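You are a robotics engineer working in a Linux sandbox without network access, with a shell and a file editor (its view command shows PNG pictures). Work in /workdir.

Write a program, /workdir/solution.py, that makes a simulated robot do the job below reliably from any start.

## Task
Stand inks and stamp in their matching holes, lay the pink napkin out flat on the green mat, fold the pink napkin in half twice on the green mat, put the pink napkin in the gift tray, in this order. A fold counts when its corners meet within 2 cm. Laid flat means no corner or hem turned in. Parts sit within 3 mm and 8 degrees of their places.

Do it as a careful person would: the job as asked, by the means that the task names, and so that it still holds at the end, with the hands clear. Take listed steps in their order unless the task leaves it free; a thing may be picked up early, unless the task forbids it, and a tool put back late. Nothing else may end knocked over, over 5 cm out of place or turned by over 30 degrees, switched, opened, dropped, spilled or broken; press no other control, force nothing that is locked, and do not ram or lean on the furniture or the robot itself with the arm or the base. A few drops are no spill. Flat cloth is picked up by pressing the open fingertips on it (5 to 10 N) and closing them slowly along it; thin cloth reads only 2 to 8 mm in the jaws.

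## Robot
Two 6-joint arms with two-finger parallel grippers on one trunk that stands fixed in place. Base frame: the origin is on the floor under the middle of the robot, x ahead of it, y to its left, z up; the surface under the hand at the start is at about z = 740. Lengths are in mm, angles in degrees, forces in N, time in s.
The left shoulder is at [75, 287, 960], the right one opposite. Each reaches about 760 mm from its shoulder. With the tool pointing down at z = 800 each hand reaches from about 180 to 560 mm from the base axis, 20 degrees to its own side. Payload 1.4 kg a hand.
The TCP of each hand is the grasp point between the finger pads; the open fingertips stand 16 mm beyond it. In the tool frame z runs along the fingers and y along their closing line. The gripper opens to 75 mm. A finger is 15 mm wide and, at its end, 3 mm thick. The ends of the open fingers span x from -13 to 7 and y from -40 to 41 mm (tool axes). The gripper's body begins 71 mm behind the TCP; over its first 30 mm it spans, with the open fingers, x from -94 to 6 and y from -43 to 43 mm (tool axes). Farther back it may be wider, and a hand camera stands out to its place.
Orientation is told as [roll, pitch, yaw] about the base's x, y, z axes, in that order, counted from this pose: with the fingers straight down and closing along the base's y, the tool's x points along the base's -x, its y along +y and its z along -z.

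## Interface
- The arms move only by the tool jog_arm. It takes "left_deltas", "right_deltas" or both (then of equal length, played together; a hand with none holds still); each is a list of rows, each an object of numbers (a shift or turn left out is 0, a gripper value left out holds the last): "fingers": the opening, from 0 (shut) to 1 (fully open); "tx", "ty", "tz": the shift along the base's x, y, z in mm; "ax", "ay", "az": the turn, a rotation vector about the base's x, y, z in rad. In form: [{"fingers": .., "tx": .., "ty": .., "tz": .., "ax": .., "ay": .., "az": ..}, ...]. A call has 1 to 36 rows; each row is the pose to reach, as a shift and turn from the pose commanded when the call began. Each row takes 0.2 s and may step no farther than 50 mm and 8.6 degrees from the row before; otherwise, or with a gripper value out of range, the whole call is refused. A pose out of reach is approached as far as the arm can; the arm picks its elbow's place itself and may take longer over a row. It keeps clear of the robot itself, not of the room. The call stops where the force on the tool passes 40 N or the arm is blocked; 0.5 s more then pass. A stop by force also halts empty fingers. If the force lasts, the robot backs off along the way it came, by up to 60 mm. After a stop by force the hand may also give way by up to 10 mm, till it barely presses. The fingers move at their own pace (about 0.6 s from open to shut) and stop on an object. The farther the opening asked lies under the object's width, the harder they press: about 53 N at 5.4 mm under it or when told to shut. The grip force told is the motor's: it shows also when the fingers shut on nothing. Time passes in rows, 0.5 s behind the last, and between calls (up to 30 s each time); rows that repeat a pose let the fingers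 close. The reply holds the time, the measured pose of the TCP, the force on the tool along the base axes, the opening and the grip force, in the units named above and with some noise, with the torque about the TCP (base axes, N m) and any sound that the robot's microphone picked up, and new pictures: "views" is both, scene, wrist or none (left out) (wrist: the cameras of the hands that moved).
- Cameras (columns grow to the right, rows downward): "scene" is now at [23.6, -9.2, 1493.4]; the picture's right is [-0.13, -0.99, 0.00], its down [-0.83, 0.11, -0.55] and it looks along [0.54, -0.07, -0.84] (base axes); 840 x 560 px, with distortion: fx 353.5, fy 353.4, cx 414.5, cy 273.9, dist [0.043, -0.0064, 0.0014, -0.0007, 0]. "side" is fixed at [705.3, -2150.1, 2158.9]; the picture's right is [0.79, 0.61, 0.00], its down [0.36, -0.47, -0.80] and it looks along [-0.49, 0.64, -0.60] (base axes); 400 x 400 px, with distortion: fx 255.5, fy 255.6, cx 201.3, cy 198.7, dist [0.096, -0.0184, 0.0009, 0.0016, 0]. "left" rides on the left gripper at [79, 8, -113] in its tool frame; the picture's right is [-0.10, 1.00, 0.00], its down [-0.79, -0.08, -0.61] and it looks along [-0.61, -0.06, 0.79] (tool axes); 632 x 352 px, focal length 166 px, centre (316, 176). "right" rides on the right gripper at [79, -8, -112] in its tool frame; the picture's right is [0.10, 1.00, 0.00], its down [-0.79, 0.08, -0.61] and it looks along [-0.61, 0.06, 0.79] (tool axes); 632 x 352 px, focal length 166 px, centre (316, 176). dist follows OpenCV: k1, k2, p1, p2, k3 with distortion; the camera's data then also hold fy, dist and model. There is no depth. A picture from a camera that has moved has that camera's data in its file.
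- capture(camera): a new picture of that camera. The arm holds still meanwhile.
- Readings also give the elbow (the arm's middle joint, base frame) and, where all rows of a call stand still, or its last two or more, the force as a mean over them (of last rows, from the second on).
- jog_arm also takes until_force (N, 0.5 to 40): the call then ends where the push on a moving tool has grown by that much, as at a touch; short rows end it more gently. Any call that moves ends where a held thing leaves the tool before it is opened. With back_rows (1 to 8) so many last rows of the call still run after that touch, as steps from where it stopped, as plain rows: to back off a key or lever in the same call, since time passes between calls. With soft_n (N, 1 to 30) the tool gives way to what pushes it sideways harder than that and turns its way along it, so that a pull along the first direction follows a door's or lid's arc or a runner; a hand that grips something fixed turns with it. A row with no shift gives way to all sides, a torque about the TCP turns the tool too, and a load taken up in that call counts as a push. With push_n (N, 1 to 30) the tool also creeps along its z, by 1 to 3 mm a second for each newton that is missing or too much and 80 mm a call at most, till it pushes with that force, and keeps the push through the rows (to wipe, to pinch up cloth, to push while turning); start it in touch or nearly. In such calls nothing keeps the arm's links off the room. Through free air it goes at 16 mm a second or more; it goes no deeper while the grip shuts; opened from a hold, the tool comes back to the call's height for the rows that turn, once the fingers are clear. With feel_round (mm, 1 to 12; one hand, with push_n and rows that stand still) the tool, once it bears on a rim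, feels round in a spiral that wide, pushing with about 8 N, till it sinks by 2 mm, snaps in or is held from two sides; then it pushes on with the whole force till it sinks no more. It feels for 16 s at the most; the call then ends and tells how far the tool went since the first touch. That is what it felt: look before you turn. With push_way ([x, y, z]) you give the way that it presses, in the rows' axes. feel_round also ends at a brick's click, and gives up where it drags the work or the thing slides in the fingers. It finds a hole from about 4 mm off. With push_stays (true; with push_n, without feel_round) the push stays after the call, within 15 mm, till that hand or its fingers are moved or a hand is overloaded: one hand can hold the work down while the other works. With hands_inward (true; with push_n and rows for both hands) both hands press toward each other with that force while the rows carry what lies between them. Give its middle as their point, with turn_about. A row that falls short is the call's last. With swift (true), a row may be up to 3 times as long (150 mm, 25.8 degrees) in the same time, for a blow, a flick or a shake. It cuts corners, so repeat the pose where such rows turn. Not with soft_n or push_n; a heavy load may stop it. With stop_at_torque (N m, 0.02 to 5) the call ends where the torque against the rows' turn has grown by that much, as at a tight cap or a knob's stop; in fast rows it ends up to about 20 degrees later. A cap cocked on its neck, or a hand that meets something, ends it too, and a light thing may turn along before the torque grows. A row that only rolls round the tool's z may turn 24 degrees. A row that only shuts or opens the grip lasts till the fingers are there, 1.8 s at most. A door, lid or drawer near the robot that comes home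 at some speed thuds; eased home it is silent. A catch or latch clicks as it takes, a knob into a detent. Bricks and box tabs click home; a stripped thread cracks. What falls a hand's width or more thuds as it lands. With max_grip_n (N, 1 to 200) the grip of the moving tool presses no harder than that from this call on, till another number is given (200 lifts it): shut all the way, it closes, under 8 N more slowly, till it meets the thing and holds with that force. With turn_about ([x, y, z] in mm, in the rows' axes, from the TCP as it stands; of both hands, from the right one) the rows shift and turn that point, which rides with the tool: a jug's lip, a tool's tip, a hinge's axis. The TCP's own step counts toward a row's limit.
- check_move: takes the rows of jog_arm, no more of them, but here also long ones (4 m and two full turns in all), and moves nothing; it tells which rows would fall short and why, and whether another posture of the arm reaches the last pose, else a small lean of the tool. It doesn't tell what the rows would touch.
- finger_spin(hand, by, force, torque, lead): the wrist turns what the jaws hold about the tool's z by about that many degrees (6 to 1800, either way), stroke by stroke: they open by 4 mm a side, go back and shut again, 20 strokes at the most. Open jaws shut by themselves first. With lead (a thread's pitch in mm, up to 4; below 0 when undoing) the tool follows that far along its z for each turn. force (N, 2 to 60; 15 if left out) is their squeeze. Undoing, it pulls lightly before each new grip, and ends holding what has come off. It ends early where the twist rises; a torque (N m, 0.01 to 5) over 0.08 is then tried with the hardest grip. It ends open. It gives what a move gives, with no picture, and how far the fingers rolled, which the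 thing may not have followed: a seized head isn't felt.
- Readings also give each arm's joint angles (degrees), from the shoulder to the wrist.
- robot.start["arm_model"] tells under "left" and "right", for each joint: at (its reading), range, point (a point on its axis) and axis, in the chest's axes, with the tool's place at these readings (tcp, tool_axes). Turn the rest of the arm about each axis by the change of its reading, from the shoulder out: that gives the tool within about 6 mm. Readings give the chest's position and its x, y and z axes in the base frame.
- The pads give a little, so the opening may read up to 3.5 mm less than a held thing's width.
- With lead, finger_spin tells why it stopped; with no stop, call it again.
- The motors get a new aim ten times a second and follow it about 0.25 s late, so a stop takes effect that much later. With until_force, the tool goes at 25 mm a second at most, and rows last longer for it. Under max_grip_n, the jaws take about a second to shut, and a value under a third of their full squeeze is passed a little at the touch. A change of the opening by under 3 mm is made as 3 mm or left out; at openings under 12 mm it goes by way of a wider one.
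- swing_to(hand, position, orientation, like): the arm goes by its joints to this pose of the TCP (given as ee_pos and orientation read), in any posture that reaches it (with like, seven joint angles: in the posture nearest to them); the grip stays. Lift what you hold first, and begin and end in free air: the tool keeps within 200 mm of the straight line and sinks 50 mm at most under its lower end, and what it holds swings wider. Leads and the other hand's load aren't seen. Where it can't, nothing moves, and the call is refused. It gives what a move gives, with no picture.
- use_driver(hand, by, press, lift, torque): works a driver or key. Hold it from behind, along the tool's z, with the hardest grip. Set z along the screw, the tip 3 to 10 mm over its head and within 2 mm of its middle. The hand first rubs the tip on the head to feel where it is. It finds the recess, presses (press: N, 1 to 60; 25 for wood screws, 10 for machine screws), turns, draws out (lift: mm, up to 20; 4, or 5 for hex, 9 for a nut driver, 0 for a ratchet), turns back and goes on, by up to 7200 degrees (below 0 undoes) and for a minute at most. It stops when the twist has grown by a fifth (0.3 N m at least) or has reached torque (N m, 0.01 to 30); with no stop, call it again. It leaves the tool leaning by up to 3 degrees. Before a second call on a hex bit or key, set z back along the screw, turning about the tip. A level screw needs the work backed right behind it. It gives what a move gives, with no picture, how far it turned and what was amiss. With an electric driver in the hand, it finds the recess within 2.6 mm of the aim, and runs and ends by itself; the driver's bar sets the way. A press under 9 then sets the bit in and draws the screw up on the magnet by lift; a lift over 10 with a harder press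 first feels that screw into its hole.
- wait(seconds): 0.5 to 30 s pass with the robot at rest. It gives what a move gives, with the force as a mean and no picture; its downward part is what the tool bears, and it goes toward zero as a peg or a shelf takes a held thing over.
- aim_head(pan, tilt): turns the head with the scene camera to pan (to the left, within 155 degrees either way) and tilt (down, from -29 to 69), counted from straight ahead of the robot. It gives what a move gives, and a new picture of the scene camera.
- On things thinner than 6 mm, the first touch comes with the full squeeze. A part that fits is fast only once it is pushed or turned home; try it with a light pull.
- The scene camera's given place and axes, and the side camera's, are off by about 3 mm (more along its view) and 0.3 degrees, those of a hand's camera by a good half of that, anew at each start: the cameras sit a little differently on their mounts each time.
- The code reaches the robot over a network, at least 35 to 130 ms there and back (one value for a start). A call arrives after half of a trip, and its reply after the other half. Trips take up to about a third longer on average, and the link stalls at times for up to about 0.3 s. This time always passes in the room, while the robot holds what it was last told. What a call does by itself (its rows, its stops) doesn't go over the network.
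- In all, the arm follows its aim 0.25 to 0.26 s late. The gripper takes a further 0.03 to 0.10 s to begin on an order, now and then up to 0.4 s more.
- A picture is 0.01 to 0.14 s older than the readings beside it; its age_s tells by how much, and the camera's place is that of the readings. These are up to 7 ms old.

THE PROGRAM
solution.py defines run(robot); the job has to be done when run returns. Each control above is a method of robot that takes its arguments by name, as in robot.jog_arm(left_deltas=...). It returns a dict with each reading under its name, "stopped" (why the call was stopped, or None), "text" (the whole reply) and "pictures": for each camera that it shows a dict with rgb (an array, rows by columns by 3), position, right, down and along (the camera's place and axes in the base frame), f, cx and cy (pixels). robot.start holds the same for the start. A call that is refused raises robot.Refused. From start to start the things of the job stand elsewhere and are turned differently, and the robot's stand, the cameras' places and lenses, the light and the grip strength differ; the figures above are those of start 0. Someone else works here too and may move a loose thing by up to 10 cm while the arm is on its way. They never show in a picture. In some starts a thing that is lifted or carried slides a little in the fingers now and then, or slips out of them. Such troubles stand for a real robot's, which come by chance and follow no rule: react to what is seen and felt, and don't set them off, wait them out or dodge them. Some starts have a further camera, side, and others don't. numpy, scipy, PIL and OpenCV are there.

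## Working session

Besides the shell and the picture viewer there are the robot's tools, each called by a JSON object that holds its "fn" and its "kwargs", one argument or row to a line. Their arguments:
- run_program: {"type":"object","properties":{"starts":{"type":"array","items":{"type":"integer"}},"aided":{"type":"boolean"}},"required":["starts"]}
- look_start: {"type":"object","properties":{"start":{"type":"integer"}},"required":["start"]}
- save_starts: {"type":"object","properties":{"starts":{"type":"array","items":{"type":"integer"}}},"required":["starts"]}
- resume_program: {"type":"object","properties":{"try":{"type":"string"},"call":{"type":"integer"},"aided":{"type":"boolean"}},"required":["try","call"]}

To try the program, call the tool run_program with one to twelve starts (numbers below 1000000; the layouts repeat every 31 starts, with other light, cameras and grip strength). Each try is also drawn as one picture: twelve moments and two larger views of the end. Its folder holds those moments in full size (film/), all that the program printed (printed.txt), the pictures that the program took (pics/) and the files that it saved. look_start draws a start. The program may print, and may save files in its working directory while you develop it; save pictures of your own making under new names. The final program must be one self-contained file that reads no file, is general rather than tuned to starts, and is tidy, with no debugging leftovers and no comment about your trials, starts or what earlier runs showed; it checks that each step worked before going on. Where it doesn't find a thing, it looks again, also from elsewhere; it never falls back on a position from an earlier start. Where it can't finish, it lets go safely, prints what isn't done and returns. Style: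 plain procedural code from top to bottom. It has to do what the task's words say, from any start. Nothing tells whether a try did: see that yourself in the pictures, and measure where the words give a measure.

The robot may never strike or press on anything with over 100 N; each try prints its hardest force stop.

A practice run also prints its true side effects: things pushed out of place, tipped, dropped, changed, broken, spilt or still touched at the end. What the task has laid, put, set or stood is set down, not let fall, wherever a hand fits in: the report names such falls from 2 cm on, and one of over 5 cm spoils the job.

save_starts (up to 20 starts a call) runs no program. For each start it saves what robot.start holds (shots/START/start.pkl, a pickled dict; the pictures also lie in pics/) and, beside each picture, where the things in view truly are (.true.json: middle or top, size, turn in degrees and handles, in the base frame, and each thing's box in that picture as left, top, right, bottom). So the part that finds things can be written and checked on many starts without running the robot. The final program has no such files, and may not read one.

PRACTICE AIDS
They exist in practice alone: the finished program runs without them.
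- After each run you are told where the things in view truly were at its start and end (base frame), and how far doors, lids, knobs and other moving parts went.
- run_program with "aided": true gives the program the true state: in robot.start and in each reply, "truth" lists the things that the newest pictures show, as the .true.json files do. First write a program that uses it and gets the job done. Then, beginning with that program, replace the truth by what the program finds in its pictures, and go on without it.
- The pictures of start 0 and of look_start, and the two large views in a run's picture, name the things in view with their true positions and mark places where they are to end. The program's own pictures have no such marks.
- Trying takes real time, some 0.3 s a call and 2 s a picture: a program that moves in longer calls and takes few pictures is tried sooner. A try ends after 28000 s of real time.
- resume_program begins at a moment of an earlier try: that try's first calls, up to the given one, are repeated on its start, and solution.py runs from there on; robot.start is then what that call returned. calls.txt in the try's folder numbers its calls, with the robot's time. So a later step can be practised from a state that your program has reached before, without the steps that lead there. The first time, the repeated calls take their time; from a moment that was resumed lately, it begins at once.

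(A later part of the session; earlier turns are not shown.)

```bash
cd /workdir; cat dev/p3_parts.py; cat dev/p6_tray.py
```

```text
# ---------------------------------------------------------------- keeping clear of things

WALL_FROM_MAT = 545.0
TRUNK_X = 165.0
TRUNK_Z = 842.0
CAMERA = np.array([79.0, 0.0, -112.0])
# Balls that make up an arm with its joints at zero, as (x, y, z, radius), for each link from the shoulder out.
ARM_BALLS = ([], [(73, 0, 1139, 58)], [(95, 0, 1277, 83), (220, 0, 1292, 42)],
             [(322, 0, 1280, 54), (327, 0, 1212, 37), (385, 0, 1208, 38)], [(309, 0, 1179, 30)],
             [(370, 0, 1120, 12), (286, 28, 1115, 14), (286, -28, 1115, 14), (200, 0, 1162, 22), (281, 0, 1070, 12)])


def hand_points(opening):
    """Points on the fingers, the gripper's body and the camera, in the tool's axes."""
    points = [(7 - share * (20 + 0.8 * (TIP - z)), way * (opening / 2 + outer * thick), z)
              for z, thick in ((16, 3), (6, 7), (-4, 11), (-14, 15), (-26, 21), (-40, 30), (-55, 38))
              for share in (0, 0.33, 0.67, 1) for way in (-1, 1) for outer in (0, 1)]
    return np.vstack([points, grid([-94, -70, -45, -20, 6], [-43, -20, 0, 20, 43], [-71]),
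                      grid([62, 85, 108], [-26, 0, 26], [-95, -140])])


def off_tray(S, points):
    """How far points are from the tray, seen from above."""
    return np.linalg.norm(np.maximum(np.abs(to_frame(S['tray'], points)) - TRAY_HALF, 0), axis=-1)


def within_floor(S, points):
    """How far points are inside the walls round the tray's free floor, seen from above."""
    return (FLOOR_HALF - np.abs(to_frame(S['tray'], points) - FLOOR_MIDDLE)).min(-1)


def room(S, side, pose, points, spared=None):
    """How far these points of the hand, and the arm, keep from the table, wall, trunk, tray and standing things."""
    p, R = pose
    body, points = points[:, 2] < -60, points @ R.T + p
    pan, shoulder, elbow, wrist = joints_for(S, side, p, R)[:4]
    link = rot([0, 0, pan]) @ rot([0, shoulder + elbow + wrist, 0])
    motors = p + R @ [-44, 0, -166] + np.array([[105, 0, 0], [0, 0, 74], [0, 0, -50]]) @ link.T
    gaps = [points[body, 2].min() - MAT_Z,
            S['mat'][1] + WALL_FROM_MAT - max(points[:, 1].max(), motors[:, 1].max() + 45),
            np.maximum(points[:, 0] - TRUNK_X, points[:, 2] - TRUNK_Z).min(),
            (np.linalg.norm(points[:, :2] - arm_base(side), axis=1) - np.interp(points[:, 2], (920, 960), (62, 90))).min(),
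            np.max([off_tray(S, points), within_floor(S, points), points[:, 2] - RIM_Z + 6], 0).min()]
    posts = [(*foot[:2], 13, foot[2] + 40) for colour, foot in S['feet'].items() if colour != spared]
    posts += [(*foot[:2], 11.5, foot[2] + 58) for colour, foot in S['feet'].items() if colour != spared]
    for x, y, radius, top in posts + S['heap']:
        gaps.append(np.maximum(np.hypot(points[:, 0] - x, points[:, 1] - y) - radius, points[:, 2] - top).min())
    return min(gaps)


def apart(S, poses):
    """How far the arms keep from each other with the hands in these poses."""
    balls = {}
    for side, pose in poses.items():
        R, t, balls[side] = np.eye(3), np.array([0.0, 300.0 * SIDES[side], 0.0]), []
        for point, axis, angle, link in zip(JOINT_POINTS, JOINT_AXES, joints_for(S, side, *pose), ARM_BALLS):
            turn = rot(axis * angle)
            t, R = R @ (point - turn @ point) + t, R @ turn
            balls[side] += [(*(R @ ball[:3] + t), ball[3]) for ball in link]
    left, right = np.array(balls['left'])[:, None], np.array(balls['right'])
    return (np.linalg.norm((left - right)[..., :3], axis=2) - (left + right)[..., 3]).min()


def strain(S, side, pose, points):
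    """The cost of a pose that is near the joints' limits or near other things."""
    spare = margin(S, side, *pose)
    if spare < 2:
        return np.inf
    gap = room(S, side, pose, points)
    return 0.6 * max(10 - spare, 0) + max(9 - gap, 0) + 20 * max(2 - gap, 0)


def best_grasp(S, side, colour, foot, leans, grips, picking):
    """The cheapest (cost, yaw, lean, grip) for holding a part that stands at foot.  For picking it has to be in sight."""
    bearing = heading(foot[:2] - arm_base(side))
    best = (np.inf, None, None, None)
    for height, size in grips:
        points = hand_points(size + (20 if picking else 8))
        for turn, lean in grid(np.arange(-90, 91, 10), leans):
            cost = abs(turn) / 12 + abs(lean - 12) / 5 + (height - 28) / 2 + 4 * S['setbacks'][colour] * S['dice'].random()
            cost += 4 * max(-SIDES[side] * bearing - 62, 0)
            if cost < best[0]:
                R = tool(bearing + turn, lean)
                low, high = tips_at(foot + UP * height, R), tips_at(foot + UP * (height + 70), R)
                spare = min(margin(S, side, *low), margin(S, side, *high))
                if spare > 3:
                    gap = min(room(S, side, low, points, colour), room(S, side, high, points, colour))
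                    cost += 0.6 * max(14 - spare, 0) + 0.8 * max(10 - gap, 0) + 5 * max(3 - gap, 0)
                    for p in (low[0], high[0])[:2 * picking]:
                        sight = np.linspace(CAMERA, R.T @ (foot - p), 20)[:-2]
                        cost += 1.5 * np.clip(8 - room(S, side, (p, R), sight, colour), 0, 12)
                    best = min(best, (cost, bearing + turn, lean, (height, size)), key=lambda entry: entry[0])
    return best


def round_the_base(side, start, goal):
    """Poses from start to goal on a way that keeps off the arm's own base."""
    way = []
    for share in np.linspace(0, 1, 2 + int(np.linalg.norm(goal[0] - start[0]) / 80))[1:]:
        p, R = between(start, goal, share)
        outward = p[:2] - arm_base(side)
        least = min(300, np.linalg.norm(start[0][:2] - arm_base(side)) + 500 * share,
                    np.linalg.norm(goal[0][:2] - arm_base(side)) + 500 * (1 - share))
        way.append((at(arm_base(side) + unit(outward) * max(np.linalg.norm(outward), least), p[2]), R))
    return way


def travel(S, side, goal, clear=870.0, **options):
    """Takes an empty hand up, across and down to a pose, its fingertips at least this high on the way."""
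    start = S['aim'][side]
    first, last = [(at(p, max(p[2], clear - TIP * R[2, 2])), R) for p, R in (start, goal)]
    way = [first] if start[0][2] < first[0][2] - 5 else []
    if first[0][2] > last[0][2] + 120:
        first = at(0.3 * start[0] + 0.7 * goal[0], last[0][2] + 70), between(start, goal, 0.7)[1]
        way.append(first)
    return move(S, {side: way + round_the_base(side, first, last) + [goal]}, step=42, **options)


def withdraw(S, sides=tuple(SIDES)):
    """Lifts the hands straight up and parks them."""
    paths = {}
    for side in sides:
        p, R = S['aim'][side]
        if np.linalg.norm(p - parked(side)[0]) > 10:
            paths[side] = [(at(p, max(p[2], 880)), R), parked(side)]
    if paths and not move(S, paths, step=44, hold=1):
        park(S, sides)


# ---------------------------------------------------------------- standing the inks and the stamp in their holes

def hole_place(S, colour):
    return from_frame(S['tray'], HOLES[colour], FLOOR_Z)


def look_for_tray(S):
    """Finds the tray, turning the head if need be, and gives the picture."""
    withdraw(S)
    for pan in (None, 20, -20, 0):
        if pan is not None:
            S['robot'].aim_head(pan=pan, tilt=56)
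        pic = head_picture(S)
        tray = find_tray(pic, S['mat'][:2] + [-200, 40], S['mat'][:2] + [250, 500])
        if tray is not None:
            S['tray'] = tray
            S['feet'] = {colour: hole_place(S, colour) for colour in S['placed']}
            return pic
    raise Trouble('the gift tray is not in view')


def sightings(S, pic, colour, least):
    """The places beside the tray where a picture shows this part standing, the likeliest first."""
    return [foot for score, foot in standing_parts(pic, colour, S['mat'][:2] + [-260, -620], S['mat'][:2] + [330, 300])
            if score > least and off_tray(S, foot) > 10
            and sum(np.linalg.norm(foot - wrong) < 15 for wrong in S['not found at'][colour]) < 3]


def note_parts(S, pic):
    """Notes where the picture shows those parts standing whose places are not known."""
    for colour in PARTS:
        if colour not in S['feet'] and (found := sightings(S, pic, colour, 0.15)):
            S['feet'][colour] = found[0]


def seated(S, pic, colour):
    """How well a picture fits the part standing in its hole."""
    near = hole_place(S, colour) + grid(np.arange(-6, 7), np.arange(-6, 7), [0])
    return part_scores(pic, likeness(pic, colour), PARTS[colour], near, np.tile(UP, (len(near), 1))).max()


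def survey(S):
    """Looks for the tray, the parts and the napkin's heap with the head camera."""
    before = S.get('tray')
    pic = look_for_tray(S)
    keep(S, pic, 'survey')  #DEV
    if before is None or np.linalg.norm(S['tray'][:2] - before[:2]) > 35:
        S['tray home'] = S['tray']
    S['placed'] = [colour for colour in PARTS if seated(S, pic, colour) > (0.22 if colour in S['placed'] else 0.4)
                   or colour in S['placed'] and not sightings(S, pic, colour, 0.4)]
    S['feet'] = {colour: hole_place(S, colour) for colour in S['placed']}
    note_parts(S, pic)
    cells = from_frame(S['mat'], grid(np.arange(-220, 380, 30), np.arange(-560, 300, 30)), TABLE_Z + 15)
    pink = sample(cv2.blur(likeness(pic, 'pink'), (7, 7)), project(pic, cells)) > 0.6
    S['heap'] = [(x, y, 22, 795) for x, y, _ in cells[pink]]


def search(S):
    """Looks over the table with the hands' cameras till a part that is not in its hole shows."""
    for side, ahead, aside in (('right', -60, -330), ('right', 60, -300), ('right', 0, -80), ('left', 0, 120), ('left', 0, 330)):
        spot = at(np.maximum(S['mat'][:2] + [ahead, aside], [350, -520]), 900)
        found = reaching(S, side, spot, None, 0)
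        if found and travel(S, side, tips_at(spot, tool(*found)), hold=2):
            note_parts(S, hand_picture(S, side))
        withdraw(S)
        if len(S['feet']) > len(S['placed']):
            return


def sight_part(S, side, colour, foot, reach, least):
    """Where the hand's camera sees the part standing, near a place, or None."""
    pic = hand_picture(S, side)
    keep(S, pic, colour)  #DEV
    found = standing_parts(pic, colour, foot - reach, foot + reach, foot[2])
    say('sight', colour, [(round(float(a), 2), b - foot) for a, b in found[:2]])  #DEV
    if not found or found[0][0] < least:
        return None
    return fit_part(pic, PARTS[colour], found[0][1], UP, np.eye(6)[:2])[0]


def take_part(S, side, colour, yaw, lean, hold):
    """Grips a standing part.  Gives its foot and axis in the tool's axes, or None if it is not in the hand."""
    foot, R, (height, size) = S['feet'][colour], tool(yaw, lean), hold
    if not travel(S, side, tips_at(foot + UP * 85, R), hold=1, fingers={side: size + 20}):
        return None
    seen = sight_part(S, side, colour, foot, 40, 0.24)
    if seen is None or np.linalg.norm(seen - foot) > 20:
        S['not found at'][colour].append(foot)
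        return None
    move(S, {side: tips_at(seen + UP * 66, R)}, step=20, hold=1)
    settle(S, [side], 3, 2)
    if not move(S, {side: tips_at(seen + UP * height, R)}, step=15, hold=1):
        return None
    settle(S, [side], 2, 3)
    seen = sight_part(S, side, colour, seen, 9, 0.13)
    if seen is None:
        return None
    move(S, {side: tips_at(seen + UP * height, R)}, hold=1)
    settle(S, [side], 1.5, 3)
    grip(S, {side: [size + 10, size + 3, 0, 0, 0]}, rows=5)
    say('gripped', width(S, side), miss(S, side))  #DEV
    if not size - 7 < width(S, side) < size + 7:
        grip(S, {side: size + 20})
        return None
    pic = hand_picture(S, side)
    keep(S, pic, 'held')  #DEV
    exact = place_by_mat(pic, S['mat'], False) if off_rim(S['mat'], seen) < 0 else None
    p, R = hand(S, side)
    if exact:
        back = camera_axes(pic) @ camera_axes(exact).T
        p, R = exact['position'] + back.T @ (p - pic['position']), back.T @ R
    seen = at(p + TIP * R[:, 2], MAT_Z if exact else foot[2])
    seen = fit_part(exact or pic, PARTS[colour], seen, UP, np.eye(6)[:2])[0]
    say('held', exact is not None, 'err', truth_error(S, colour, seen), R.T @ (seen - p - TIP * R[:, 2]))  #DEV
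    return {'foot': R.T @ (seen - p), 'axis': R.T @ UP, 'width': width(S, side), 'lean': lean, 'from': (seen, yaw)}


def holding(held, foot, yaw):
    """The hand's pose that has the held part upright with its foot at a point."""
    R = tool(yaw, held['lean'])
    R = rot(np.cross(R @ held['axis'], UP)) @ R
    return foot - R @ held['foot'], R


def still_held(S, side, held):
    return width(S, side) > held['width'] - 8


def carry_part(S, side, colour, held, foot, yaw):
    """Carries the held part to a point, as low as the things on the way allow.  False if it did not get there."""
    start, goal = S['aim'][side], holding(held, foot, yaw)
    ring = np.c_[circle((0, 0), PARTS[colour]['radius'], 8), np.zeros(8)]
    points = np.vstack([hand_points(held['width']), held['foot'] + ring @ start[1]])
    low = (start[0] + start[1] @ held['foot'])[2]
    for z in (758, 785, 820):
        way = [(start[0] + UP * (max(z, foot[2], low) - low), start[1])]
        way += round_the_base(side, way[0], (goal[0] + UP * max(z - foot[2], 0), goal[1]))
        poses = [between(a, b, share) for a, b in zip(way, way[1:]) for share in np.linspace(0.1, 1, 10)]
        if all(room(S, side, pose, points, colour) > 12 for pose in poses[:-1]):
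            break
    say('carry at', z)  #DEV
    return (move(S, {side: way[0]}, step=18) and move(S, {side: way[1:] + [goal]}, step=28, hold=1)
            and still_held(S, side, held))


def let_go(S, side, opening):
    """Opens the fingers a little and lifts them off what they held."""
    grip(S, {side: opening}, rows=4)
    p, R = hand(S, side)
    S['aim'][side] = p, R
    move(S, {side: (p + UP * 50, R)}, step=14)


def set_down(S, side, colour, held, foot, yaw):
    """Stands the held part at a point or, if the way there is barred, where it was taken from."""
    for foot, yaw in ((foot, yaw), held['from'], held['from']):
        if not still_held(S, side, held) or carry_part(S, side, colour, held, foot + UP * 12, yaw):
            break
    if still_held(S, side, held):
        p, R = S['aim'][side]
        move(S, {side: (p - UP * ((p + R @ held['foot'] - foot)[2] + 5), R)}, step=6, hold=2)
        say('set down', miss(S, side))  #DEV
    let_go(S, side, held['width'] + 22)


def elbow_room(S, colour, spots):
    """How far spots on the table are from the tray, the napkin and the other parts."""
    others = [foot[:2] for name, foot in S['feet'].items() if name != colour] + [post[:2] for post in S['heap']]
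    return np.min([off_tray(S, spots)] + [np.linalg.norm(spots[:, :2] - other, axis=1) for other in others], 0)


def hand_over(S, colour, lean, hold):
    """Stands the part on a free spot of the mat where the left hand can take it with this lean, or else nearer to there."""
    foot = S['feet'][colour]
< truncated lines 306-322 >
...lean], [hold], False)[:2]
        if cost < 30:
            set_down(S, side, colour, held, at(spot, MAT_Z if off_rim(S['mat'], spot) < 0 else TABLE_Z), yaw)
            return True
    set_down(S, side, colour, held, *held['from'])
    return False


def sight_hole(S, colour):
    """The hole's mouth as the left hand's camera sees it, or None."""
    pic = hand_picture(S, 'left')
    keep(S, pic, 'hole')  #DEV
    seen = place_by_tray(pic, S['tray'], S['placed'])
    if seen is None:
        return None
    mouth = from_frame(S['tray'], HOLES[colour], STRIP_Z)
    return pic['position'] + camera_axes(pic) @ camera_axes(seen).T @ (mouth - seen['position'])


def insert_part(S, colour, held, yaw):
    """Dips the tilted part's near edge into the hole, draws it against the wall, rights it and pushes it home."""
    radius = PARTS[colour]['radius']
    ahead, left = at(toward(yaw), 0), at(toward(yaw + 90), 0)

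    def tilted(mouth, off, z, tilt):
        p, R = holding(held, mouth, yaw)
        edge, turn = mouth - radius * ahead, rot(-np.radians(tilt) * left)
        return edge + turn @ (p - edge) + off * ahead + z * UP, turn @ R

    def foot():
        p, R = hand(S, 'left')
        return p + R @ held['foot']

    for pull in (1.5, 2.5, 3.5):
        mouth = sight_hole(S, colour)
        if mouth is None:
            return False
        move(S, {'left': tilted(mouth, 5, 8, 12)}, step=10, turn=4, hold=1)
        settle(S, ['left'], 2, 2)
        mouth = sight_hole(S, colour)
        if mouth is None:
            return False
        move(S, {'left': tilted(mouth, 5, 4, 12)}, hold=1)
        settle(S, ['left'], 1.5, 3)
        fr = np.r_[mouth[:2], np.radians(yaw)]  #DEV
        say('above', to_frame(fr, foot()), (foot() - mouth)[2].round(1), 'true', truth_hole(colour))  #DEV
        move(S, {'left': tilted(mouth, 3, -2, 12)}, step=4, hold=1)
        for count, (z, tilt) in enumerate(((-4, 12), (-8, 12), (-11, 10), (-14, 8), (-17, 5), (-20, 3))):
            if foot()[2] > mouth[2] - 12:
                move(S, {'left': tilted(mouth, -3 - pull * min(count, 4), z, tilt)}, step=4, turn=0.8, hold=1)
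                say((z, tilt), to_frame(fr, foot()), (foot() - mouth)[2].round(1), S['reply']['left_force'])  #DEV
        for row in ((-3, -21, 3), (-1, -27, 0)):
            move(S, {'left': tilted(mouth, *row)}, step=4, turn=0.8, hold=1)
            say(row, to_frame(fr, foot()), (foot() - mouth)[2].round(1), S['reply']['left_force'])  #DEV
        if foot()[2] < mouth[2] - 13 and still_held(S, 'left', held):
            let_go(S, 'left', held['width'] + 10)
            pic = hand_picture(S, 'left')
            keep(S, pic, 'in' + colour); say('seated', colour, seated(S, pic, colour), truth_hole(colour))  #DEV
            return seated(S, pic, colour) > 0.05
        move(S, {'left': holding(held, mouth + UP * 15, yaw)}, step=8, hold=1)
    return False


def stand_part(S, colour):
    """Takes a part one step on: over to the left hand, or into its hole.  False after a setback."""
    hole, foot = hole_place(S, colour), S['feet'][colour]
    cost, yaw, lean, hold = best_grasp(S, 'left', colour, hole, np.arange(-6, 58, 4), PARTS[colour]['grips'], False)
    say('==', colour, hole, cost, yaw, lean, hold, foot)  #DEV
    if cost == np.inf:
        return False
    cost, pick_yaw = best_grasp(S, 'left', colour, foot, [lean], [hold], True)[:2]
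    if cost > 30 + 4 * S['setbacks'][colour] or off_rim(S['mat'], foot) > -20:
        return hand_over(S, colour, lean, hold)
    held = take_part(S, 'left', colour, pick_yaw, lean, hold)
    if held is None:
        return False
    if carry_part(S, 'left', colour, held, at(hole, STRIP_Z + 20), yaw) and insert_part(S, colour, held, yaw):
        S['placed'].append(colour)
        return True
    if width(S, 'left') < held['width'] + 5:
        set_down(S, 'left', colour, held, *held['from'])
    return False


def stand_parts(S):
    """Stands each part in its hole, the hole farthest from the left arm first."""
    S.update({'placed': [], 'setbacks': dict.fromkeys(PARTS, 0), 'not found at': {colour: [] for colour in PARTS}})
    for _ in range(45):
        survey(S)
        if len(S['placed']) == len(PARTS):
            S['heap'] = []
            return
        if len(S['feet']) == len(S['placed']):
            search(S)
        todo = [colour for colour in S['feet'] if colour not in S['placed'] and S['setbacks'][colour] < 8]
        if not todo:
            break
        colour = max(todo, key=lambda name: np.linalg.norm(hole_place(S, name)[:2] - arm_base('left')) - 200 * (S['setbacks'][name] // 3))
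        if not stand_part(S, colour):
            S['setbacks'][colour] += 1
            say('SETBACK', colour)  #DEV
    raise Trouble('not in their holes: ' + ', '.join(colour for colour in PARTS if colour not in S['placed']))


# ---------------------------------------------------------------- moving the tray, and putting the napkin in it

# Where the tray can be held: (u, v) on a wall and the wall's way in degrees.
WALL_GRIPS = ([(u, v, way) for u in (-103, 103) for v in (-45, -15, 20, 60, 105) for way in (-90, 90)]
              + [(u, 138, way) for u in (-60, 0, 60) for way in (0, 180)])
WALL_OPENING = 20.0
# The way of the fingertips in towing the packet in, as (distance from the middle of the tray's floor, height).
TOW = ((180, 50), (100, 52), (20, 36), (-50, 20), (-106, 16))


def with_tray(S, frame):
    """The scene as it would be with the tray in another frame."""
    scene = dict(S, tray=frame)
    scene['feet'] = {colour: hole_place(scene, colour) for colour in S['placed']}
    return scene


def on_wall(frame, hold, height):
    """The left hand's pose with its fingertips astride the tray's wall, at a height over the rim."""
    u, v, way, lean = hold
    return tips_at(from_frame(frame, [u, v], RIM_Z + height), tool(np.degrees(frame[2]) + way, lean))


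def way_between(start, goal, count):
    return np.linspace(start, np.r_[goal[:2], start[2] + wrap(goal[2] - start[2], 2 * np.pi)], count)


def wall_grip(S, goal, packet=None):
    """The best (cost, hold) for carrying the tray to a frame, with the fingers clear of a packet that lies in it."""
    points = hand_points(WALL_OPENING)
    points, best = points[points[:, 2] < -20], (np.inf, None)
    scenes = [with_tray(S, frame) for frame in way_between(S['tray'], goal, 3)]
    for u, v, way in WALL_GRIPS:
        bias = np.hypot(u, v + 30) / 6 - 17 + abs(v + 30) / 15
        if packet is not None:
            bias += 3 * max(22 - np.linalg.norm(packet - from_frame(S['tray'], [u, v], 0)[:2], axis=1).min(), 0)
        for lean in sorted(range(-15, 42, 4), key=lambda lean: abs(lean - 5)):
            cost = bias + abs(lean - 5) / 5
            for scene in scenes:
                if cost < best[0]:
                    cost += max(strain(scene, 'left', on_wall(scene['tray'], (u, v, way, lean), z), points) for z in (-16, 40))
            best = min(best, (cost, (u, v, way, lean)), key=lambda entry: entry[0])
    return best


def carry_tray(S, goal, packet=None):
    """Lifts the tray a little by its wall and sets it down in another frame."""
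    cost, hold = wall_grip(S, goal, packet)
    say('carry tray', S['tray'] * [1, 1, 57.3], goal * [1, 1, 57.3], cost, hold)  #DEV
    frames = way_between(S['tray'], goal, 6)
    if cost > 150 or not travel(S, 'left', on_wall(frames[0], hold, 15), hold=1, fingers={'left': WALL_OPENING}):
        return
    settle(S, ['left'], 2, 3)
    move(S, {'left': on_wall(frames[0], hold, -15)}, step=10, hold=1)
    settle(S, ['left'], 2.5, 2)
    if miss(S, 'left')[2] < 6:
        grip(S, {'left': [13, 7, 0, 0]}, rows=4)
        say('wall', width(S, 'left'), miss(S, 'left'))  #DEV
        if (0.9 < width(S, 'left') < 9 and move(S, {'left': on_wall(frames[0], hold, 3)}, step=6, hold=1)
                and move(S, {'left': [on_wall(frame, hold, 3) for frame in frames[1:]]}, step=12, turn=3, hold=2)):
            settle(S, ['left'], 3, 2)
        p, R = S['aim']['left']
        move(S, {'left': (at(p, on_wall(goal, hold, -17)[0][2]), R)}, step=6, hold=2)
    let_go(S, 'left', WALL_OPENING)


def move_tray(S, goal, within=12.0, loaded=False):
    """Brings the tray to a frame and checks that it got there.  loaded: the folded napkin lies in it."""
    for count in range(5):
        pic = look_for_tray(S)
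        off = S['tray'] - goal
        say('tray off', off[:2], wrap(np.degrees(off[2])))  #DEV
        if np.linalg.norm(off[:2]) < within and abs(wrap(np.degrees(off[2]))) < within / 2:
            return True
        if count < 4:
            packet = napkin_outline(pic, S['mat'], FLOOR_Z + 10) if loaded else None
            steps = [frame for frame in way_between(S['tray'], goal, 4)[:0:-1] if wall_grip(S, frame, packet)[0] < 90]
            carry_tray(S, steps[0] if steps else goal, packet)
    return False


def tray_faults(S, frames):
    """By how many mm the tray, in each of these frames, would come too near the wall, the trunk or the table's edge."""
    rim = in_frames(frames, oblong(-TRAY_HALF[0], *TRAY_HALF))
    return np.maximum([rim[..., 1].max(1) - S['mat'][1] - WALL_FROM_MAT + 25, TRUNK_X + 25 - rim[..., 0].min(1),
                       S['mat'][0] - 165 - frames[:, 0]], 0).sum(0)


def make_room(S):
    """Moves the tray to the left where it, or what stands in it, is in the way of the work on the mat."""
    def lack(frames):
        rim = in_frames(frames, oblong(-TRAY_HALF[0], *TRAY_HALF))[..., 1].min(1)
        holes = in_frames(frames, list(HOLES.values()))[..., 1].min(1)
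        return np.maximum(max(S['mat'][1] + 160, 90) - rim, 210 - holes)

    if lack(S['tray'][None])[0] > 0:
        changes = grid([-40, 0, 40], np.arange(10, 330, 10), np.radians(np.arange(-90, 91, 10)))
        frames = S['tray'] + changes
        costs = 2 * np.maximum(lack(frames) + 25, 0) + 5 * tray_faults(S, frames) + np.abs(changes) @ [0.1, 0.1, 12]
        move_tray(S, min(frames[np.argsort(costs)[:12]], key=lambda frame: wall_grip(S, frame)[0] // 20), 20)


def closed_corner(line):
    """The frame at the packet's near left corner, where all its layers join; its x runs along the diagonal."""
    corners = four_corners(line)
    middle = corners.mean(0)
    corner = corners[((corners - middle) @ toward(115)).argmax()]
    frame = np.r_[corner, np.radians(heading(middle - corner))]
    return np.r_[from_frame(frame, [to_frame(frame, line)[:, 0].min(), 0], 0)[:2], frame[2]]


def towing(S, frame, ahead, height):
    """The pose of the left hand with its fingertips on a frame's x axis, and closing along it."""
    point, yaw = from_frame(frame, [ahead, 0], MAT_Z + height), wrap(np.degrees(frame[2]) + 110, 180) - 20
    return max((tips_at(point, tool(yaw, lean)) for lean in range(4, 42, 2)), key=lambda pose: min(margin(S, 'left', *pose), 8))


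def nip(S, corner, inside):
    """Grips the packet's corner: one finger rests on it, and the other one comes up to that from outside."""
    openings = np.linspace(inside + 10, 0, 7)
    above = [towing(S, corner, inside - openings[0] / 2, height) for height in (50, 15)]
    if not (travel(S, 'left', above[0], hold=1, fingers={'left': openings[0]}) and move(S, {'left': above[1]}, step=15, hold=1)):
        return False
    settle(S, ['left'], 2, 3)
    a = nap()  #DEV
    poses = [pressing(S, 'left', towing(S, corner, inside - opening / 2, 2), 2.5) for opening in openings]
    move(S, {'left': poses[0]}, step=8, hold=2)
    if not move(S, {'left': poses[1:]}, hold=2, fingers={'left': openings[1:]}):
        grip(S, {'left': 0})
    say('nip', inside, corner * [1, 1, 57.3], width(S, 'left'), to_frame(corner, tips(S, 'left')), gaps().max(), (to_frame(corner, nap()) - to_frame(corner, a)).T.round().tolist())  #DEV
    return move(S, {'left': towing(S, corner, inside - 8, 12)}, step=8, hold=1) and holds_cloth(S, 'left')


def lane(tray, slant):
    """The frame in the middle of the tray's floor whose x runs to one (slant 1) or the other (-1) of its free corners."""
    return np.r_[from_frame(tray, FLOOR_MIDDLE, 0)[:2], tray[2] + np.radians(90 + 45 * slant)]


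def dock(S, corner):
    """The frame for the tray that has a free corner just before the packet's corner, and the slant of the lane from there."""
    options = []
    for swerve, slant in grid(np.arange(-40, 21, 4), [-1, 1]):
        way = corner[2] + np.radians(swerve)
        turn = way - np.radians(90 + 45 * slant)
        frame = np.r_[from_frame(np.r_[from_frame(np.r_[corner[:2], way], [-190, 0], 0)[:2], turn], -FLOOR_MIDDLE, 0)[:2], turn]
        cost = abs(swerve) / 2 + abs(wrap(np.degrees(turn - S['tray'][2]))) / 15 + tray_faults(S, frame[None])[0] / 2
        cost += strain(with_tray(S, frame), 'left', towing(S, lane(frame, slant), *TOW[-1]), hand_points(20))
        options.append((cost, frame, slant, swerve))
    say('dock', [(round(c), (f * [1, 1, 57.3]).round().tolist(), int(w), int(v)) for c, f, w, v in sorted(options, key=lambda o: o[0])[:3]])  #DEV
    options = sorted(options, key=lambda option: option[0])[:5]
    return min(options, key=lambda option: option[0] + min(wall_grip(S, option[1])[0], 60))[1:3]


def put_in_tray(S, line):
    """Brings the tray up to the packet, and tows that by its closed corner over the wall.  True if it lies neatly inside."""
    for inside in (19, 23, 27, 27):
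        look_for_tray(S)
        frame, slant = dock(S, closed_corner(line))
        if not move_tray(S, frame, 14):
            raise Trouble('the tray cannot be brought up to the napkin')
        line = look_at_napkin(S, z=CLOTH_Z + 4)
        checkpoint(S, 'staged%d' % DEV['calls'])  #DEV
        S['last'] = lane(S['tray'], slant)  #DEV
        if misfit(line, 158, 156) > 22:
            return False
        if nip(S, closed_corner(line), inside):
            move(S, {'left': [towing(S, lane(S['tray'], slant), *stage) for stage in TOW]}, step=10, turn=4, hold=2)
        release(S, ['left'], 20, 12)
        S['tag'] = 'tray'  #DEV
        line = look_at_napkin(S, z=CLOTH_Z + 4)
        judged(S, line)  #DEV
        if off_tray(S, line).min() < 1:
            return lies_in_tray(S, line)
    return False


def lies_in_tray(S, line):
    say('in tray', within_floor(S, line).min().round(), misfit(line, 160, 156))  #DEV
    return within_floor(S, line).min() > -12 and misfit(line, 160, 156) < 30


def take_out(S):
    """Lifts a napkin that has come to lie badly off the tray, and lays it on the mat."""
    for _ in range(4):
        look_for_tray(S)
        line = look_at_napkin(S)
        if off_tray(S, line).min() > 0:
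            return
        cost, *bite = bite_near(S, 'left', line, line.mean(0) + S['dice'].normal(0, 15, 2))
        frame = best_frame(S, frames_round(S, np.arange(0, 360, 30)), oblong(0, 300, 80), [('left', (0, 0), 500), ('left', (330, 0), 520)])
        if cost < np.inf and pinch(S, {'left': bite}):
            lay(S, frame, 330, {'left': (0, None, 0)})
        release(S)
```

```bash
cd /workdir; cat dev/p2_see.py | sed -n 1,60p; cat dev/harness.py dev/explib.py dev/build.py dev/bv.sh dev/log.sh dev/exp49.py dev/t27.py; cat dev/mock.py
```

```text
# ---------------------------------------------------------------- finding the inks, the stamp and the tray

# Hue (degrees), its spread and the saturation of each colour, with the table taken as white.
COLOURS = {'blue': (-133, 25, 0.45), 'red': (-3, 13, 0.45), 'yellow': (46, 9, 0.55), 'green': (126, 27, 0.28),
           'brown': (29, 12, 0.42), 'pink': (-32, 24, 0.13)}
# The parts' shapes as (radius, height) from the foot up: sides and ends of the coloured outline, arcs that show as
# edges (1: the far half, -1: the near half), heights of solid colour and of the label, and (height, width) to grip at.
INK = {'radius': 13, 'sides': [(13, 5), (13, 31), (13, 34), (13, 37), (10, 50), (10, 53), (10, 56)],
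       'ends': [(10, 58, 1), (13, 1.5, -1)], 'arcs': [(13, 9.4, -1), (13, 28.2, -1), (10, 58, -1)],
       'solid': (33, 42, 50), 'label': (15, 22), 'grips': ((28, 26), (44, 20))}
STAMP = {'radius': 15, 'sides': [(15, 6), (15, 11), (15, 16), (15, 21), (7.7, 33), (12, 47), (12, 50)],
         'ends': [(11, 53, 1), (15, 3, -1)], 'arcs': [(15, 22, -1)],
         'solid': (10, 20, 32), 'label': (), 'grips': ((32, 23), (40, 23))}
PARTS = {'blue': INK, 'red': INK, 'yellow': INK, 'green': INK, 'brown': STAMP}
# The tray in its own frame: outer half size, the holes with their rings' outer radii, and the free floor.
TRAY_HALF = np.array([105.0, 140.0])
HOLES = {'blue': (-80.3, -106.3), 'red': (-41.2, -106.3), 'yellow': (-2.0, -106.3), 'green': (37.1, -106.3),
         'brown': (78.3, -106.3)}
RINGS = {'blue': 18.7, 'red': 18.7, 'yellow': 18.7, 'green': 18.7, 'brown': 20.7}
FLOOR_MIDDLE = np.array([0.0, 31.0])
FLOOR_HALF = np.array([101.0, 105.0])
STRIP_Z = 763.0
FLOOR_Z = 745.0
RIM_Z = 768.0


def likeness(pic, *colours):
    """For each pixel, from 0 to 1, how much it has one of these colours."""
    hue, saturation, value = cv2.split(cv2.cvtColor(np.float32(smooth(pic, 0.7) / pic['white']), cv2.COLOR_RGB2HSV))
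    return np.max([np.exp(-(wrap(hue - middle) / spread) ** 4) * np.minimum(saturation * value / (value + 0.05) / full, 1)
                   for middle, spread, full in map(COLOURS.get, colours)], 0)


def edge_pixels(pic, sides, arcs, feet, axes, step):
    """Pixels just inside and just outside of a part's edges, for each of these feet and axes."""
    view = feet + 30 * axes - pic['position']
    aside = unit(np.cross(axes, view))
    upward = unit(np.cross(view, aside))
    ahead = np.cross(aside, axes)
    ahead *= np.sign((ahead * upward).sum(1))[:, None]
    marks = [(way * r, 0, h, way, 0) for r, h in sides for way in (-1, 1)]
    marks += [(r * np.cos(a), way * r * np.sin(a), h, np.cos(a), way * np.sin(a))
              for r, h, way in arcs for a in np.radians([30, 50, 70, 90, 110, 130, 150])]
    marks = np.array(marks)
    points = feet[:, None] + marks[:, :3] @ np.stack([aside, ahead, axes], 1)
    outward = step * np.linalg.norm(view, axis=1)[:, None, None] / pic['f'] * (marks[:, 3:] @ np.stack([aside, upward], 1))
    return project(pic, points - outward), project(pic, points + outward)


def part_scores(pic, image, shape, feet, axes):
    """How well a part, with its foot and axis at each of these places, fits the image of its colour."""
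    inside, outside = edge_pixels(pic, shape['sides'], shape['ends'], feet, axes, 1.4)
    solid = sample(image, project(pic, feet[:, None] + axes[:, None] * np.array(shape['solid'])[:, None]))
    score = (sample(image, inside) - sample(image, outside)).mean(1) * solid.mean(1)
    facing = unit(np.cross(np.cross(axes, pic['position'] - feet), axes))
    for h in shape['label']:
        score *= 1 - 0.3 * sample(image, project(pic, feet + h * axes + shape['radius'] * facing))
    return score * in_picture(pic, project(pic, feet + 30 * axes))

# ---- development harness
import pickle, base64, zlib, time
np.set_printoptions(precision=1, suppress=True, linewidth=200)
DEV = {'calls': 0, 'truth': {}, 'n': 0, 'T0': time.time()}
class Wrap:
    def __init__(self, robot):
        self.r = robot; self.start = robot.start; self.Refused = robot.Refused; self.note(robot.start)
    def note(self, rep):
        for t in rep.get('truth', []) or []:
            DEV['truth'][t['name'] + ('_top' if 'top' in t else '')] = t
        if 't' in rep: DEV['t'] = rep['t']
    def __getattr__(self, name):
        def call(**k):
            if time.time() - DEV['T0'] > DEV.get('limit', 3900): DEV['limit'] = 1e9; raise TimeoutError('dev limit')
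            DEV['calls'] += 1
            rep = getattr(self.r, name)(**k); self.note(rep)
            odd = [l for l in rep['text'].split('\n') if not l.startswith(('t:', 'left_', 'right_', 'chest', 'head pan', 'left joints allow', 'right joints allow', 'taken', 'hardest', 'stops so far', 'stopped'))]
            if odd: print('NOTE', DEV['calls'], odd)
            return rep
        return call
def nap():
    t = DEV['truth'].get('pink napkin'); return np.array(t['own_corners']) if t else np.zeros((4, 3))
def say(*a):
    print('[%d %.0fs r%.0f]' % (DEV['calls'], DEV.get('t', 0), time.time() - DEV['T0']), *a)
def naplog(tag):
    t = DEV['truth'].get('pink napkin')
    if t: say(tag, 'open', t['lies_open'], 'top', t['top_z'], np.array(t['own_corners']).astype(int).tolist(), {k: v for k, v in t.items() if k not in ('name', 'centre', 'corners', 'top_z', 'own_corners', 'lies_open', 'box')} or '')
def keep(S, pic, tag=''):
    DEV['n'] += 1
    pickle.dump((pic, dict(DEV['truth']), {s: hand(S, s) for s in SIDES}, {s: width(S, s) for s in SIDES}, S.get('mat')), open('p%03d_%s_%s.pkl' % (DEV['calls'], pic.get('side', 'head'), tag), 'wb'))
    return pic
def checkpoint(S, tag):
    d = {k: v for k, v in S.items() if k not in ('robot', 'reply')}
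    pickle.dump((d, DEV['calls'], DEV['truth']), open('ck_%s.pkl' % tag, 'wb')); say('checkpoint', tag)
def restore(robot):
    d, DEV['calls'], DEV['truth'] = pickle.loads(zlib.decompress(base64.b64decode(RESUME)))
    robot = Wrap(robot)
    S = dict(d, robot=robot, reply=robot.start)
    if 't' not in robot.start:
        S['reply'] = robot.wait(seconds=0.5)
    return S
RESUME = None
def leads(S): return {s: np.degrees(S['command'][s] - joints_read(S, s)).round(1).tolist() for s in SIDES}
NAMES = dict(blue='blue ink bottle', red='red ink bottle', yellow='yellow ink bottle', green='green ink bottle', brown='snowflake stamp')
def truth_error(S, colour, foot):
    T = DEV['truth']
    if NAMES[colour] not in T: return None
    return foot[:2] - T[NAMES[colour]]['centre'][:2] - S['mat'][:2] + T['green mat_top']['top'][:2], T[NAMES[colour]]['tilt']
def truth_hole(colour):
    T = DEV['truth']
    if NAMES[colour] not in T: return None
    t, b = T['gift tray'], T[NAMES[colour]]
    return b['centre'][:2] - from_frame(np.r_[t['centre'][:2], np.radians(t['yaw'])], HOLES[colour], 0)[:2], b['foot_top_z'][0], b['tilt']
def corners(S): return nap()[:,:2]+S['mat'][:2]-DEV['truth'].get('green mat_top',{'top':S['mat']})['top'][:2]

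import traceback
def flat_errors(S):
    C=nap()[:,:2];return np.array([np.linalg.norm(C[k]-C[k-1]) for k in range(4)]+[np.linalg.norm(C[0]-C[2]),np.linalg.norm(C[1]-C[3])]).astype(int)
def gaps():
    C=nap();return np.array([np.linalg.norm(C[a]-C[b]) for a,b in ((0,1),(2,3),(1,2),(3,0),(0,2),(1,3))]).astype(int)
def shown(S,tag):
    S['tag']=tag;line=look_at_napkin(S);C=four_corners(line)
    say('RESULT',tag,gaps(),np.linalg.norm(C-np.roll(C,1,0),axis=1).astype(int),np.array(cv2.minAreaRect(np.float32(line))[1]).astype(int),int(area(line)**.5),S.get('F'));return line
def judged(S,line):
    C=four_corners(line);fr=S.get('last',np.zeros(3))
    say('JUDGE',S['tag'],gaps(),'rect',np.array(sorted(cv2.minAreaRect(np.float32(line))[1])).astype(int),'area',int(area(line)**.5),'sides',np.linalg.norm(C-np.roll(C,1,0),axis=1).astype(int),to_frame(fr,corners(S)).T.round().astype(int).tolist(),(nap()[:,2]-742).astype(int))
corners_true = corners
_stand_parts=stand_parts
def stand_parts(S):
    try: _stand_parts(S)
    except Trouble as t: say('PARTS FAILED',t); S['heap']=[]; withdraw(S)
def ask(S,paths):
    rows={}
    for side,poses in paths.items():
        p0,R0=forward(side,S['command'][side]);rows[side+'_deltas']=[]
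        for pose in poses:
            p,R=forward(side,joints_for(S,side,*pose))
            rows[side+'_deltas'].append(dict(zip(('tx','ty','tz','ax','ay','az'),map(float,np.r_[p-p0,rotvec(R@R0.T)]))))
    DEV['calls']+=1
    return S['robot'].r.check_move(**rows)['text']
import sys,base64,zlib,pickle,glob
# build.py exp.py [checkpoint.pkl]
s=''.join(open(f).read() for f in sorted(glob.glob('/workdir/dev/p[0-9]_*.py')))
if sys.argv[1]=='final':
    s=''.join(l for l in s.splitlines(True) if '#DEV' not in l)
else:
    s+=open('/workdir/dev/harness.py').read()+open('/workdir/dev/explib.py').read()
    if len(sys.argv)>2:
        b=open(sys.argv[2],'rb').read()
        s+='RESUME = %r\n'%base64.b64encode(zlib.compress(b)).decode()
        print('resume at call',pickle.loads(b)[1])
    if sys.argv[1]!='dev': s+=open('/workdir/dev/'+sys.argv[1]).read()
compile(s,'solution.py','exec')
open('/workdir/solution.py','w').write(s)
# bv.sh exp ck variant
python3 /workdir/dev/build.py $1 $2 && echo "VARIANT=$3" >> /workdir/solution.py
# log.sh N : printed lines of the newest run (or run N)
d=$(ls -d /workdir/runs/${1:-}*_start* | tail -1); echo $d; grep -v '^ *$' $d/printed.txt | sed 's/array//g; s/, dtype=float32//g; s/  */ /g' | cut -c1-${2:-200}
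def run(robot):
    S=restore(robot)
    try:
        look_for_tray(S)
        S['tag']='flat';line=look_at_napkin(S)
        fold(S,plan_first_fold(S,line),44,7,FIRST_DESCENT,6)
        release(S,opening=26,height=14);S['tag']='fold1';line=look_at_napkin(S,z=CLOTH_Z+2);judged(S,line);checkpoint(S,'once')
        if misfit(line,316,158)<20:
            fold(S,plan_second_fold(S,line),70,10,SECOND_DESCENT,2)
            release(S,opening=26,height=14);S['tag']='fold2';line=look_at_napkin(S,z=CLOTH_Z+2);judged(S,line);checkpoint(S,'twice')
    except Exception: print(traceback.format_exc())
    print(' \n'*1100)
exec(open('/workdir/dev/lib.py').read())
S0=load('/workdir/runs/045_start2/ck_twice.pkl')[0]
def box(fr,a,b,h): return resampled(from_frame(fr,oblong(a,b,h),0)[:,:2])
for mx,my in [(375,-100),(375,50),(425,-100),(425,0),(425,100),(475,-100),(475,-50),(475,50),(525,-100),(525,-50),(525,50),(525,100)]:
    S=dict(S0,mat=np.array([mx,my,0.]),model={s:np.zeros(15) for s in SIDES})
    S=with_tray(S,np.array([mx,max(my+230,200)+140,np.pi]));t=time.time()
    c,fr,h,st=plan_first_fold(S,box(np.array([mx-24,my*.6,0]),-158,158,158));L=box(fr,-20,138,158)
    print((mx,my),round(c),(fr*[1,1,57.3]).round(),[int(v[2]) for v in h.values()],[[int(carrying(S,s,fr,h[s],*g)[0]) for g in FIRST_DESCENT] for s in SIDES],'off',off_rim(S['mat'],L).max().round(),end=' | ')
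    c,fr,h,st=plan_second_fold(S,L)
    if h is None: print("none");continue
    print(round(c),[int(margin(S,s,*tips_at(from_frame(st,[0,h[s][0]],736),tool(np.degrees(st[2])+h[s][1],h[s][2])))) for s in SIDES],fr*[1,1,57.3],[(int(v[1]),int(v[2])) for v in h.values()],[[int(carrying(S,s,fr,h[s],*g)[0]) for g in SECOND_DESCENT] for s in SIDES],round(time.time()-t))
# mock.py checkpoint.pkl head pictures...  : runs solution.py on a perfect robot that shows these pictures in turn
import sys,pickle,base64,zlib,os,numpy as np
src=open('/workdir/solution.py').read();G={};exec(compile(src,'solution.py','exec'),G)
ck=open(sys.argv[1],'rb').read();G['RESUME']=base64.b64encode(zlib.compress(ck)).decode();S0=pickle.loads(ck)[0]
pics=[pickle.load(open(f,'rb'))[0] for f in sys.argv[2:]];os.chdir('/tmp/x')
Rot=G['Rotation'];DOWN=G['DOWN']
class Mock:
    Refused=ValueError
    def __init__(s):
        s.pose={k:G['forward'](k,S0['command'][k]) for k in ('left','right')};s.w=dict(left=75,right=75);s.t=0;s.start=s.reply()
    def reply(s):
        r={'t':s.t,'stopped':None,'text':'t: 0','pictures':{k:s.pic(k) for k in s.pose}}
        for k,(p,R) in s.pose.items():
            r[k+'_ee_pos']=list(p);r[k+'_orientation']=list(Rot.from_matrix(R@DOWN).as_euler('xyz',degrees=True));r[k+'_width']=s.w[k];r[k+'_force']=[0,0,0];r[k+'_joint angles']=[0]*7
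        return r
    def pic(s,k):
        p,R=s.pose[k];A=R@np.array([[0,1,0],[-.79,0,-.61],[-.61,0,.79]]).T
        return dict(rgb=np.zeros((352,632,3),np.uint8),position=p+R@[79,0,-112],right=A[:,0],down=A[:,1],along=A[:,2],f=166,cx=316,cy=176)
    def jog_arm(s,**k):
        for side in s.pose:
            rows=k.get(side+'_deltas')
            if not rows: continue
            p0,R0=last=s.pose[side];assert len(rows)<=36
            for r in rows:
                p=p0+[r.get(a,0) for a in('tx','ty','tz')];R=G['rot']([r.get(a,0) for a in('ax','ay','az')])@R0
                assert np.linalg.norm(p-last[0])<=50 and np.degrees(np.linalg.norm(G['rotvec'](R@last[1].T)))<=8.6
                last=p,R
                if 'fingers' in r: s.w[side]=max(75*r['fingers'],1.5)
            s.pose[side]=last;n=len(rows)
            if os.environ.get('V'): print('   ',side,n,(p+16*R[:,2]).round(),np.degrees(G['inverse'](side,p,R)).round(),s.w[side])
        s.t+=0.2*n+0.6;return s.reply()
    def wait(s,**k): return s.reply()
    def aim_head(s,**k): return s.capture()
    def capture(s,**k):
        r=s.reply();r['pictures']={'scene':G['nudged'](pics.pop(0) if len(pics)>1 else pics[0],-S0['head error'])};return r
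G['run'](Mock())
```

```bash
cd /workdir; cat dev/tv.py dev/lib.py dev/sumr.py; ls runs | grep '^070'; ls runs/070_start17 | head -80 | tr '\n' ' '
```

```text
# tv.py out cols size scale files...
exec(open('/workdir/dev/lib.py').read())
r=[topview(f,int(sys.argv[3]),float(sys.argv[4])) for f in sys.argv[5:]]
montage(sys.argv[1],[a[0] for a in r],int(sys.argv[2]),[a[2] for a in r])
import glob,pickle,json,sys,time
exec(''.join(open(f).read() for f in sorted(glob.glob('/workdir/dev/p[0-9]_*.py'))))
np.set_printoptions(precision=1,suppress=True,linewidth=200)
def load(f): return pickle.load(open(f,'rb'))
def montage(out,ims,cols,names=None):
    H=max(i.shape[0] for i in ims);W=max(i.shape[1] for i in ims)
    M=np.zeros(((len(ims)+cols-1)//cols*H,cols*W,3),np.uint8)
    for k,i in enumerate(ims):
        i=np.ascontiguousarray(np.clip(i,0,255).astype(np.uint8))
        if i.ndim==2: i=np.dstack([i]*3)
        if names: cv2.putText(i,str(names[k]),(4,14),0,0.45,(255,255,0),1)
        M[k//cols*H:k//cols*H+i.shape[0],k%cols*W:k%cols*W+i.shape[1]]=i
    cv2.imwrite(out,M[:,:,::-1])
def ortho(pic,frame,u,v,z):
    U,V=np.meshgrid(u,v)
    uv=project(pic,from_frame(frame,np.stack([U,V],-1),z)).astype(np.float32)
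    return cv2.remap(pic['rgb'],uv[...,0],uv[...,1],cv2.INTER_CUBIC)

def say(*a): print(*a)
def keep(S,pic,tag=''): return pic
def naplog(tag): pass
def topview(f,size=400,scale=1.6,centre=None):
    pic,T,H,W,mat=load(f);off=mat[:2]-T['green mat_top']['top'][:2]
    line=pic.get('line');c=(line.min(0)+line.max(0))/2 if centre is None and line is not None else (mat[:2] if centre is None else centre)
    u=(size/2-np.arange(size))*scale;U,V=np.meshgrid(u,u,indexing='ij')
    uv=project(pic,from_frame(np.r_[c,0],np.stack([U,V],-1),744)).astype(np.float32)
    im=cv2.remap(pic['rgb'],uv[...,0],uv[...,1],cv2.INTER_CUBIC)
    px=lambda p:np.int32(np.round((size/2-(np.asarray(p)[...,:2]-c)/scale)[...,::-1]))
    if line is not None:
        for p in px(line[::4]): cv2.circle(im,tuple(map(int,p)),0,(0,0,255),-1)
    for k,p in enumerate(T['pink napkin']['own_corners']):
        q=tuple(map(int,px(np.array(p[:2])+off)));cv2.circle(im,q,3,(255,255,0),1);cv2.putText(im,str(k),(q[0]+4,q[1]-4),0,0.4,(255,255,0),1)
    return im,px,f.split('/')[-2][4:]+' '+f.split('/')[-1][:-4].replace('_head','')+' %.2f'%T['pink napkin']['lies_open']
import sys,glob,re
run=sys.argv[1]
for d in sorted(glob.glob('/workdir/runs/%s_start*'%run),key=lambda s:int(s.split('start')[1])):
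    out=[]
    for l in open(d+'/printed.txt'):
        m=re.match(r'\[(\d+) (\d+)s r(\d+)\] (.*)',l)
        if not m:
            if l.startswith('stopped'): out.append('STOP')
            elif l.startswith(('Trouble','Done')): out.append(l.strip()[:30])
            continue
        c,t,r,x=m.groups()
        if x.startswith('checkpoint parts'): out.append('parts@r%s'%r)
        elif x.startswith(('SETBACK','PARTS')): out.append(x[:22])
        elif x.startswith('RESULT'):
            tag=x.split()[1];a,ro=re.search(r'area (\S+) rough (\S+)',x).groups()
            out.append(tag[0]+(str(round(float(ro))) if ro!='inf' else '.%d'%(100*float(a))))
        elif x.startswith('JUDGE'):
            g=sorted(map(int,re.search(r'\[([ \d]+)\]',x).group(1).split()));tag=x.split()[1]
            out.append('<%s %d %s r%s>'%(tag,g[1] if tag=='fold1' else g[-1],'x'.join(re.search(r'rect \[([ \d]+)\]',x).group(1).split()),r))
    print(d.split('start')[1]+':',' '.join(out))
070_start0
070_start1
070_start12
070_start16
070_start17
070_start18
070_start19
070_start3
070_start4
070_start5
070_start8
070_start9
calls.txt ck_parts.pkl ck_ready.pkl film film.png p029_head_survey.pkl p031_right_brown.pkl p038_right_brown.pkl p041_right_held.pkl p048_head_survey.pkl p050_left_brown.pkl p058_left_brown.pkl p064_left_held.pkl p067_left_hole.pkl p071_left_hole.pkl p084_left_inbrown.pkl p086_head_survey.pkl p088_right_green.pkl p094_right_green.pkl p099_right_held.pkl p106_head_survey.pkl p108_left_green.pkl p115_left_green.pkl p118_left_held.pkl p121_left_hole.pkl p125_left_hole.pkl p138_left_ingreen.pkl p140_head_survey.pkl p142_right_yellow.pkl p147_right_yellow.pkl p152_right_held.pkl p159_head_survey.pkl p161_left_yellow.pkl p169_left_yellow.pkl p174_left_held.pkl p177_left_hole.pkl p181_left_hole.pkl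 p196_left_inyellow.pkl p198_head_survey.pkl p200_right_red.pkl p208_right_red.pkl p212_right_held.pkl p219_head_survey.pkl p221_left_red.pkl p229_left_red.pkl p232_left_held.pkl p235_left_hole.pkl p239_left_hole.pkl p252_left_inred.pkl p254_head_survey.pkl p256_right_blue.pkl p264_right_blue.pkl p270_right_held.pkl p277_head_survey.pkl p279_left_blue.pkl p286_left_blue.pkl p289_left_held.pkl p292_left_hole.pkl p295_left_hole.pkl p308_left_inblue.pkl p310_head_survey.pkl p311_head_.pkl p325_head_kite.pkl p346_head_chord.pkl p358_head_chord.pkl p388_head_chord.pkl p393_head_open.pkl p407_head_open.pkl p420_head_kite.pkl p438_head_kite.pkl p470_head_chord.pkl p474_head_chord.pkl p480_head_chord.pkl p485_head_open.pkl p503_head_kite.pkl p526_head_chord.pkl p531_head_open.pkl p553_head_spread.pkl p568_head_spread.pkl p587_head_kite.pkl 
```

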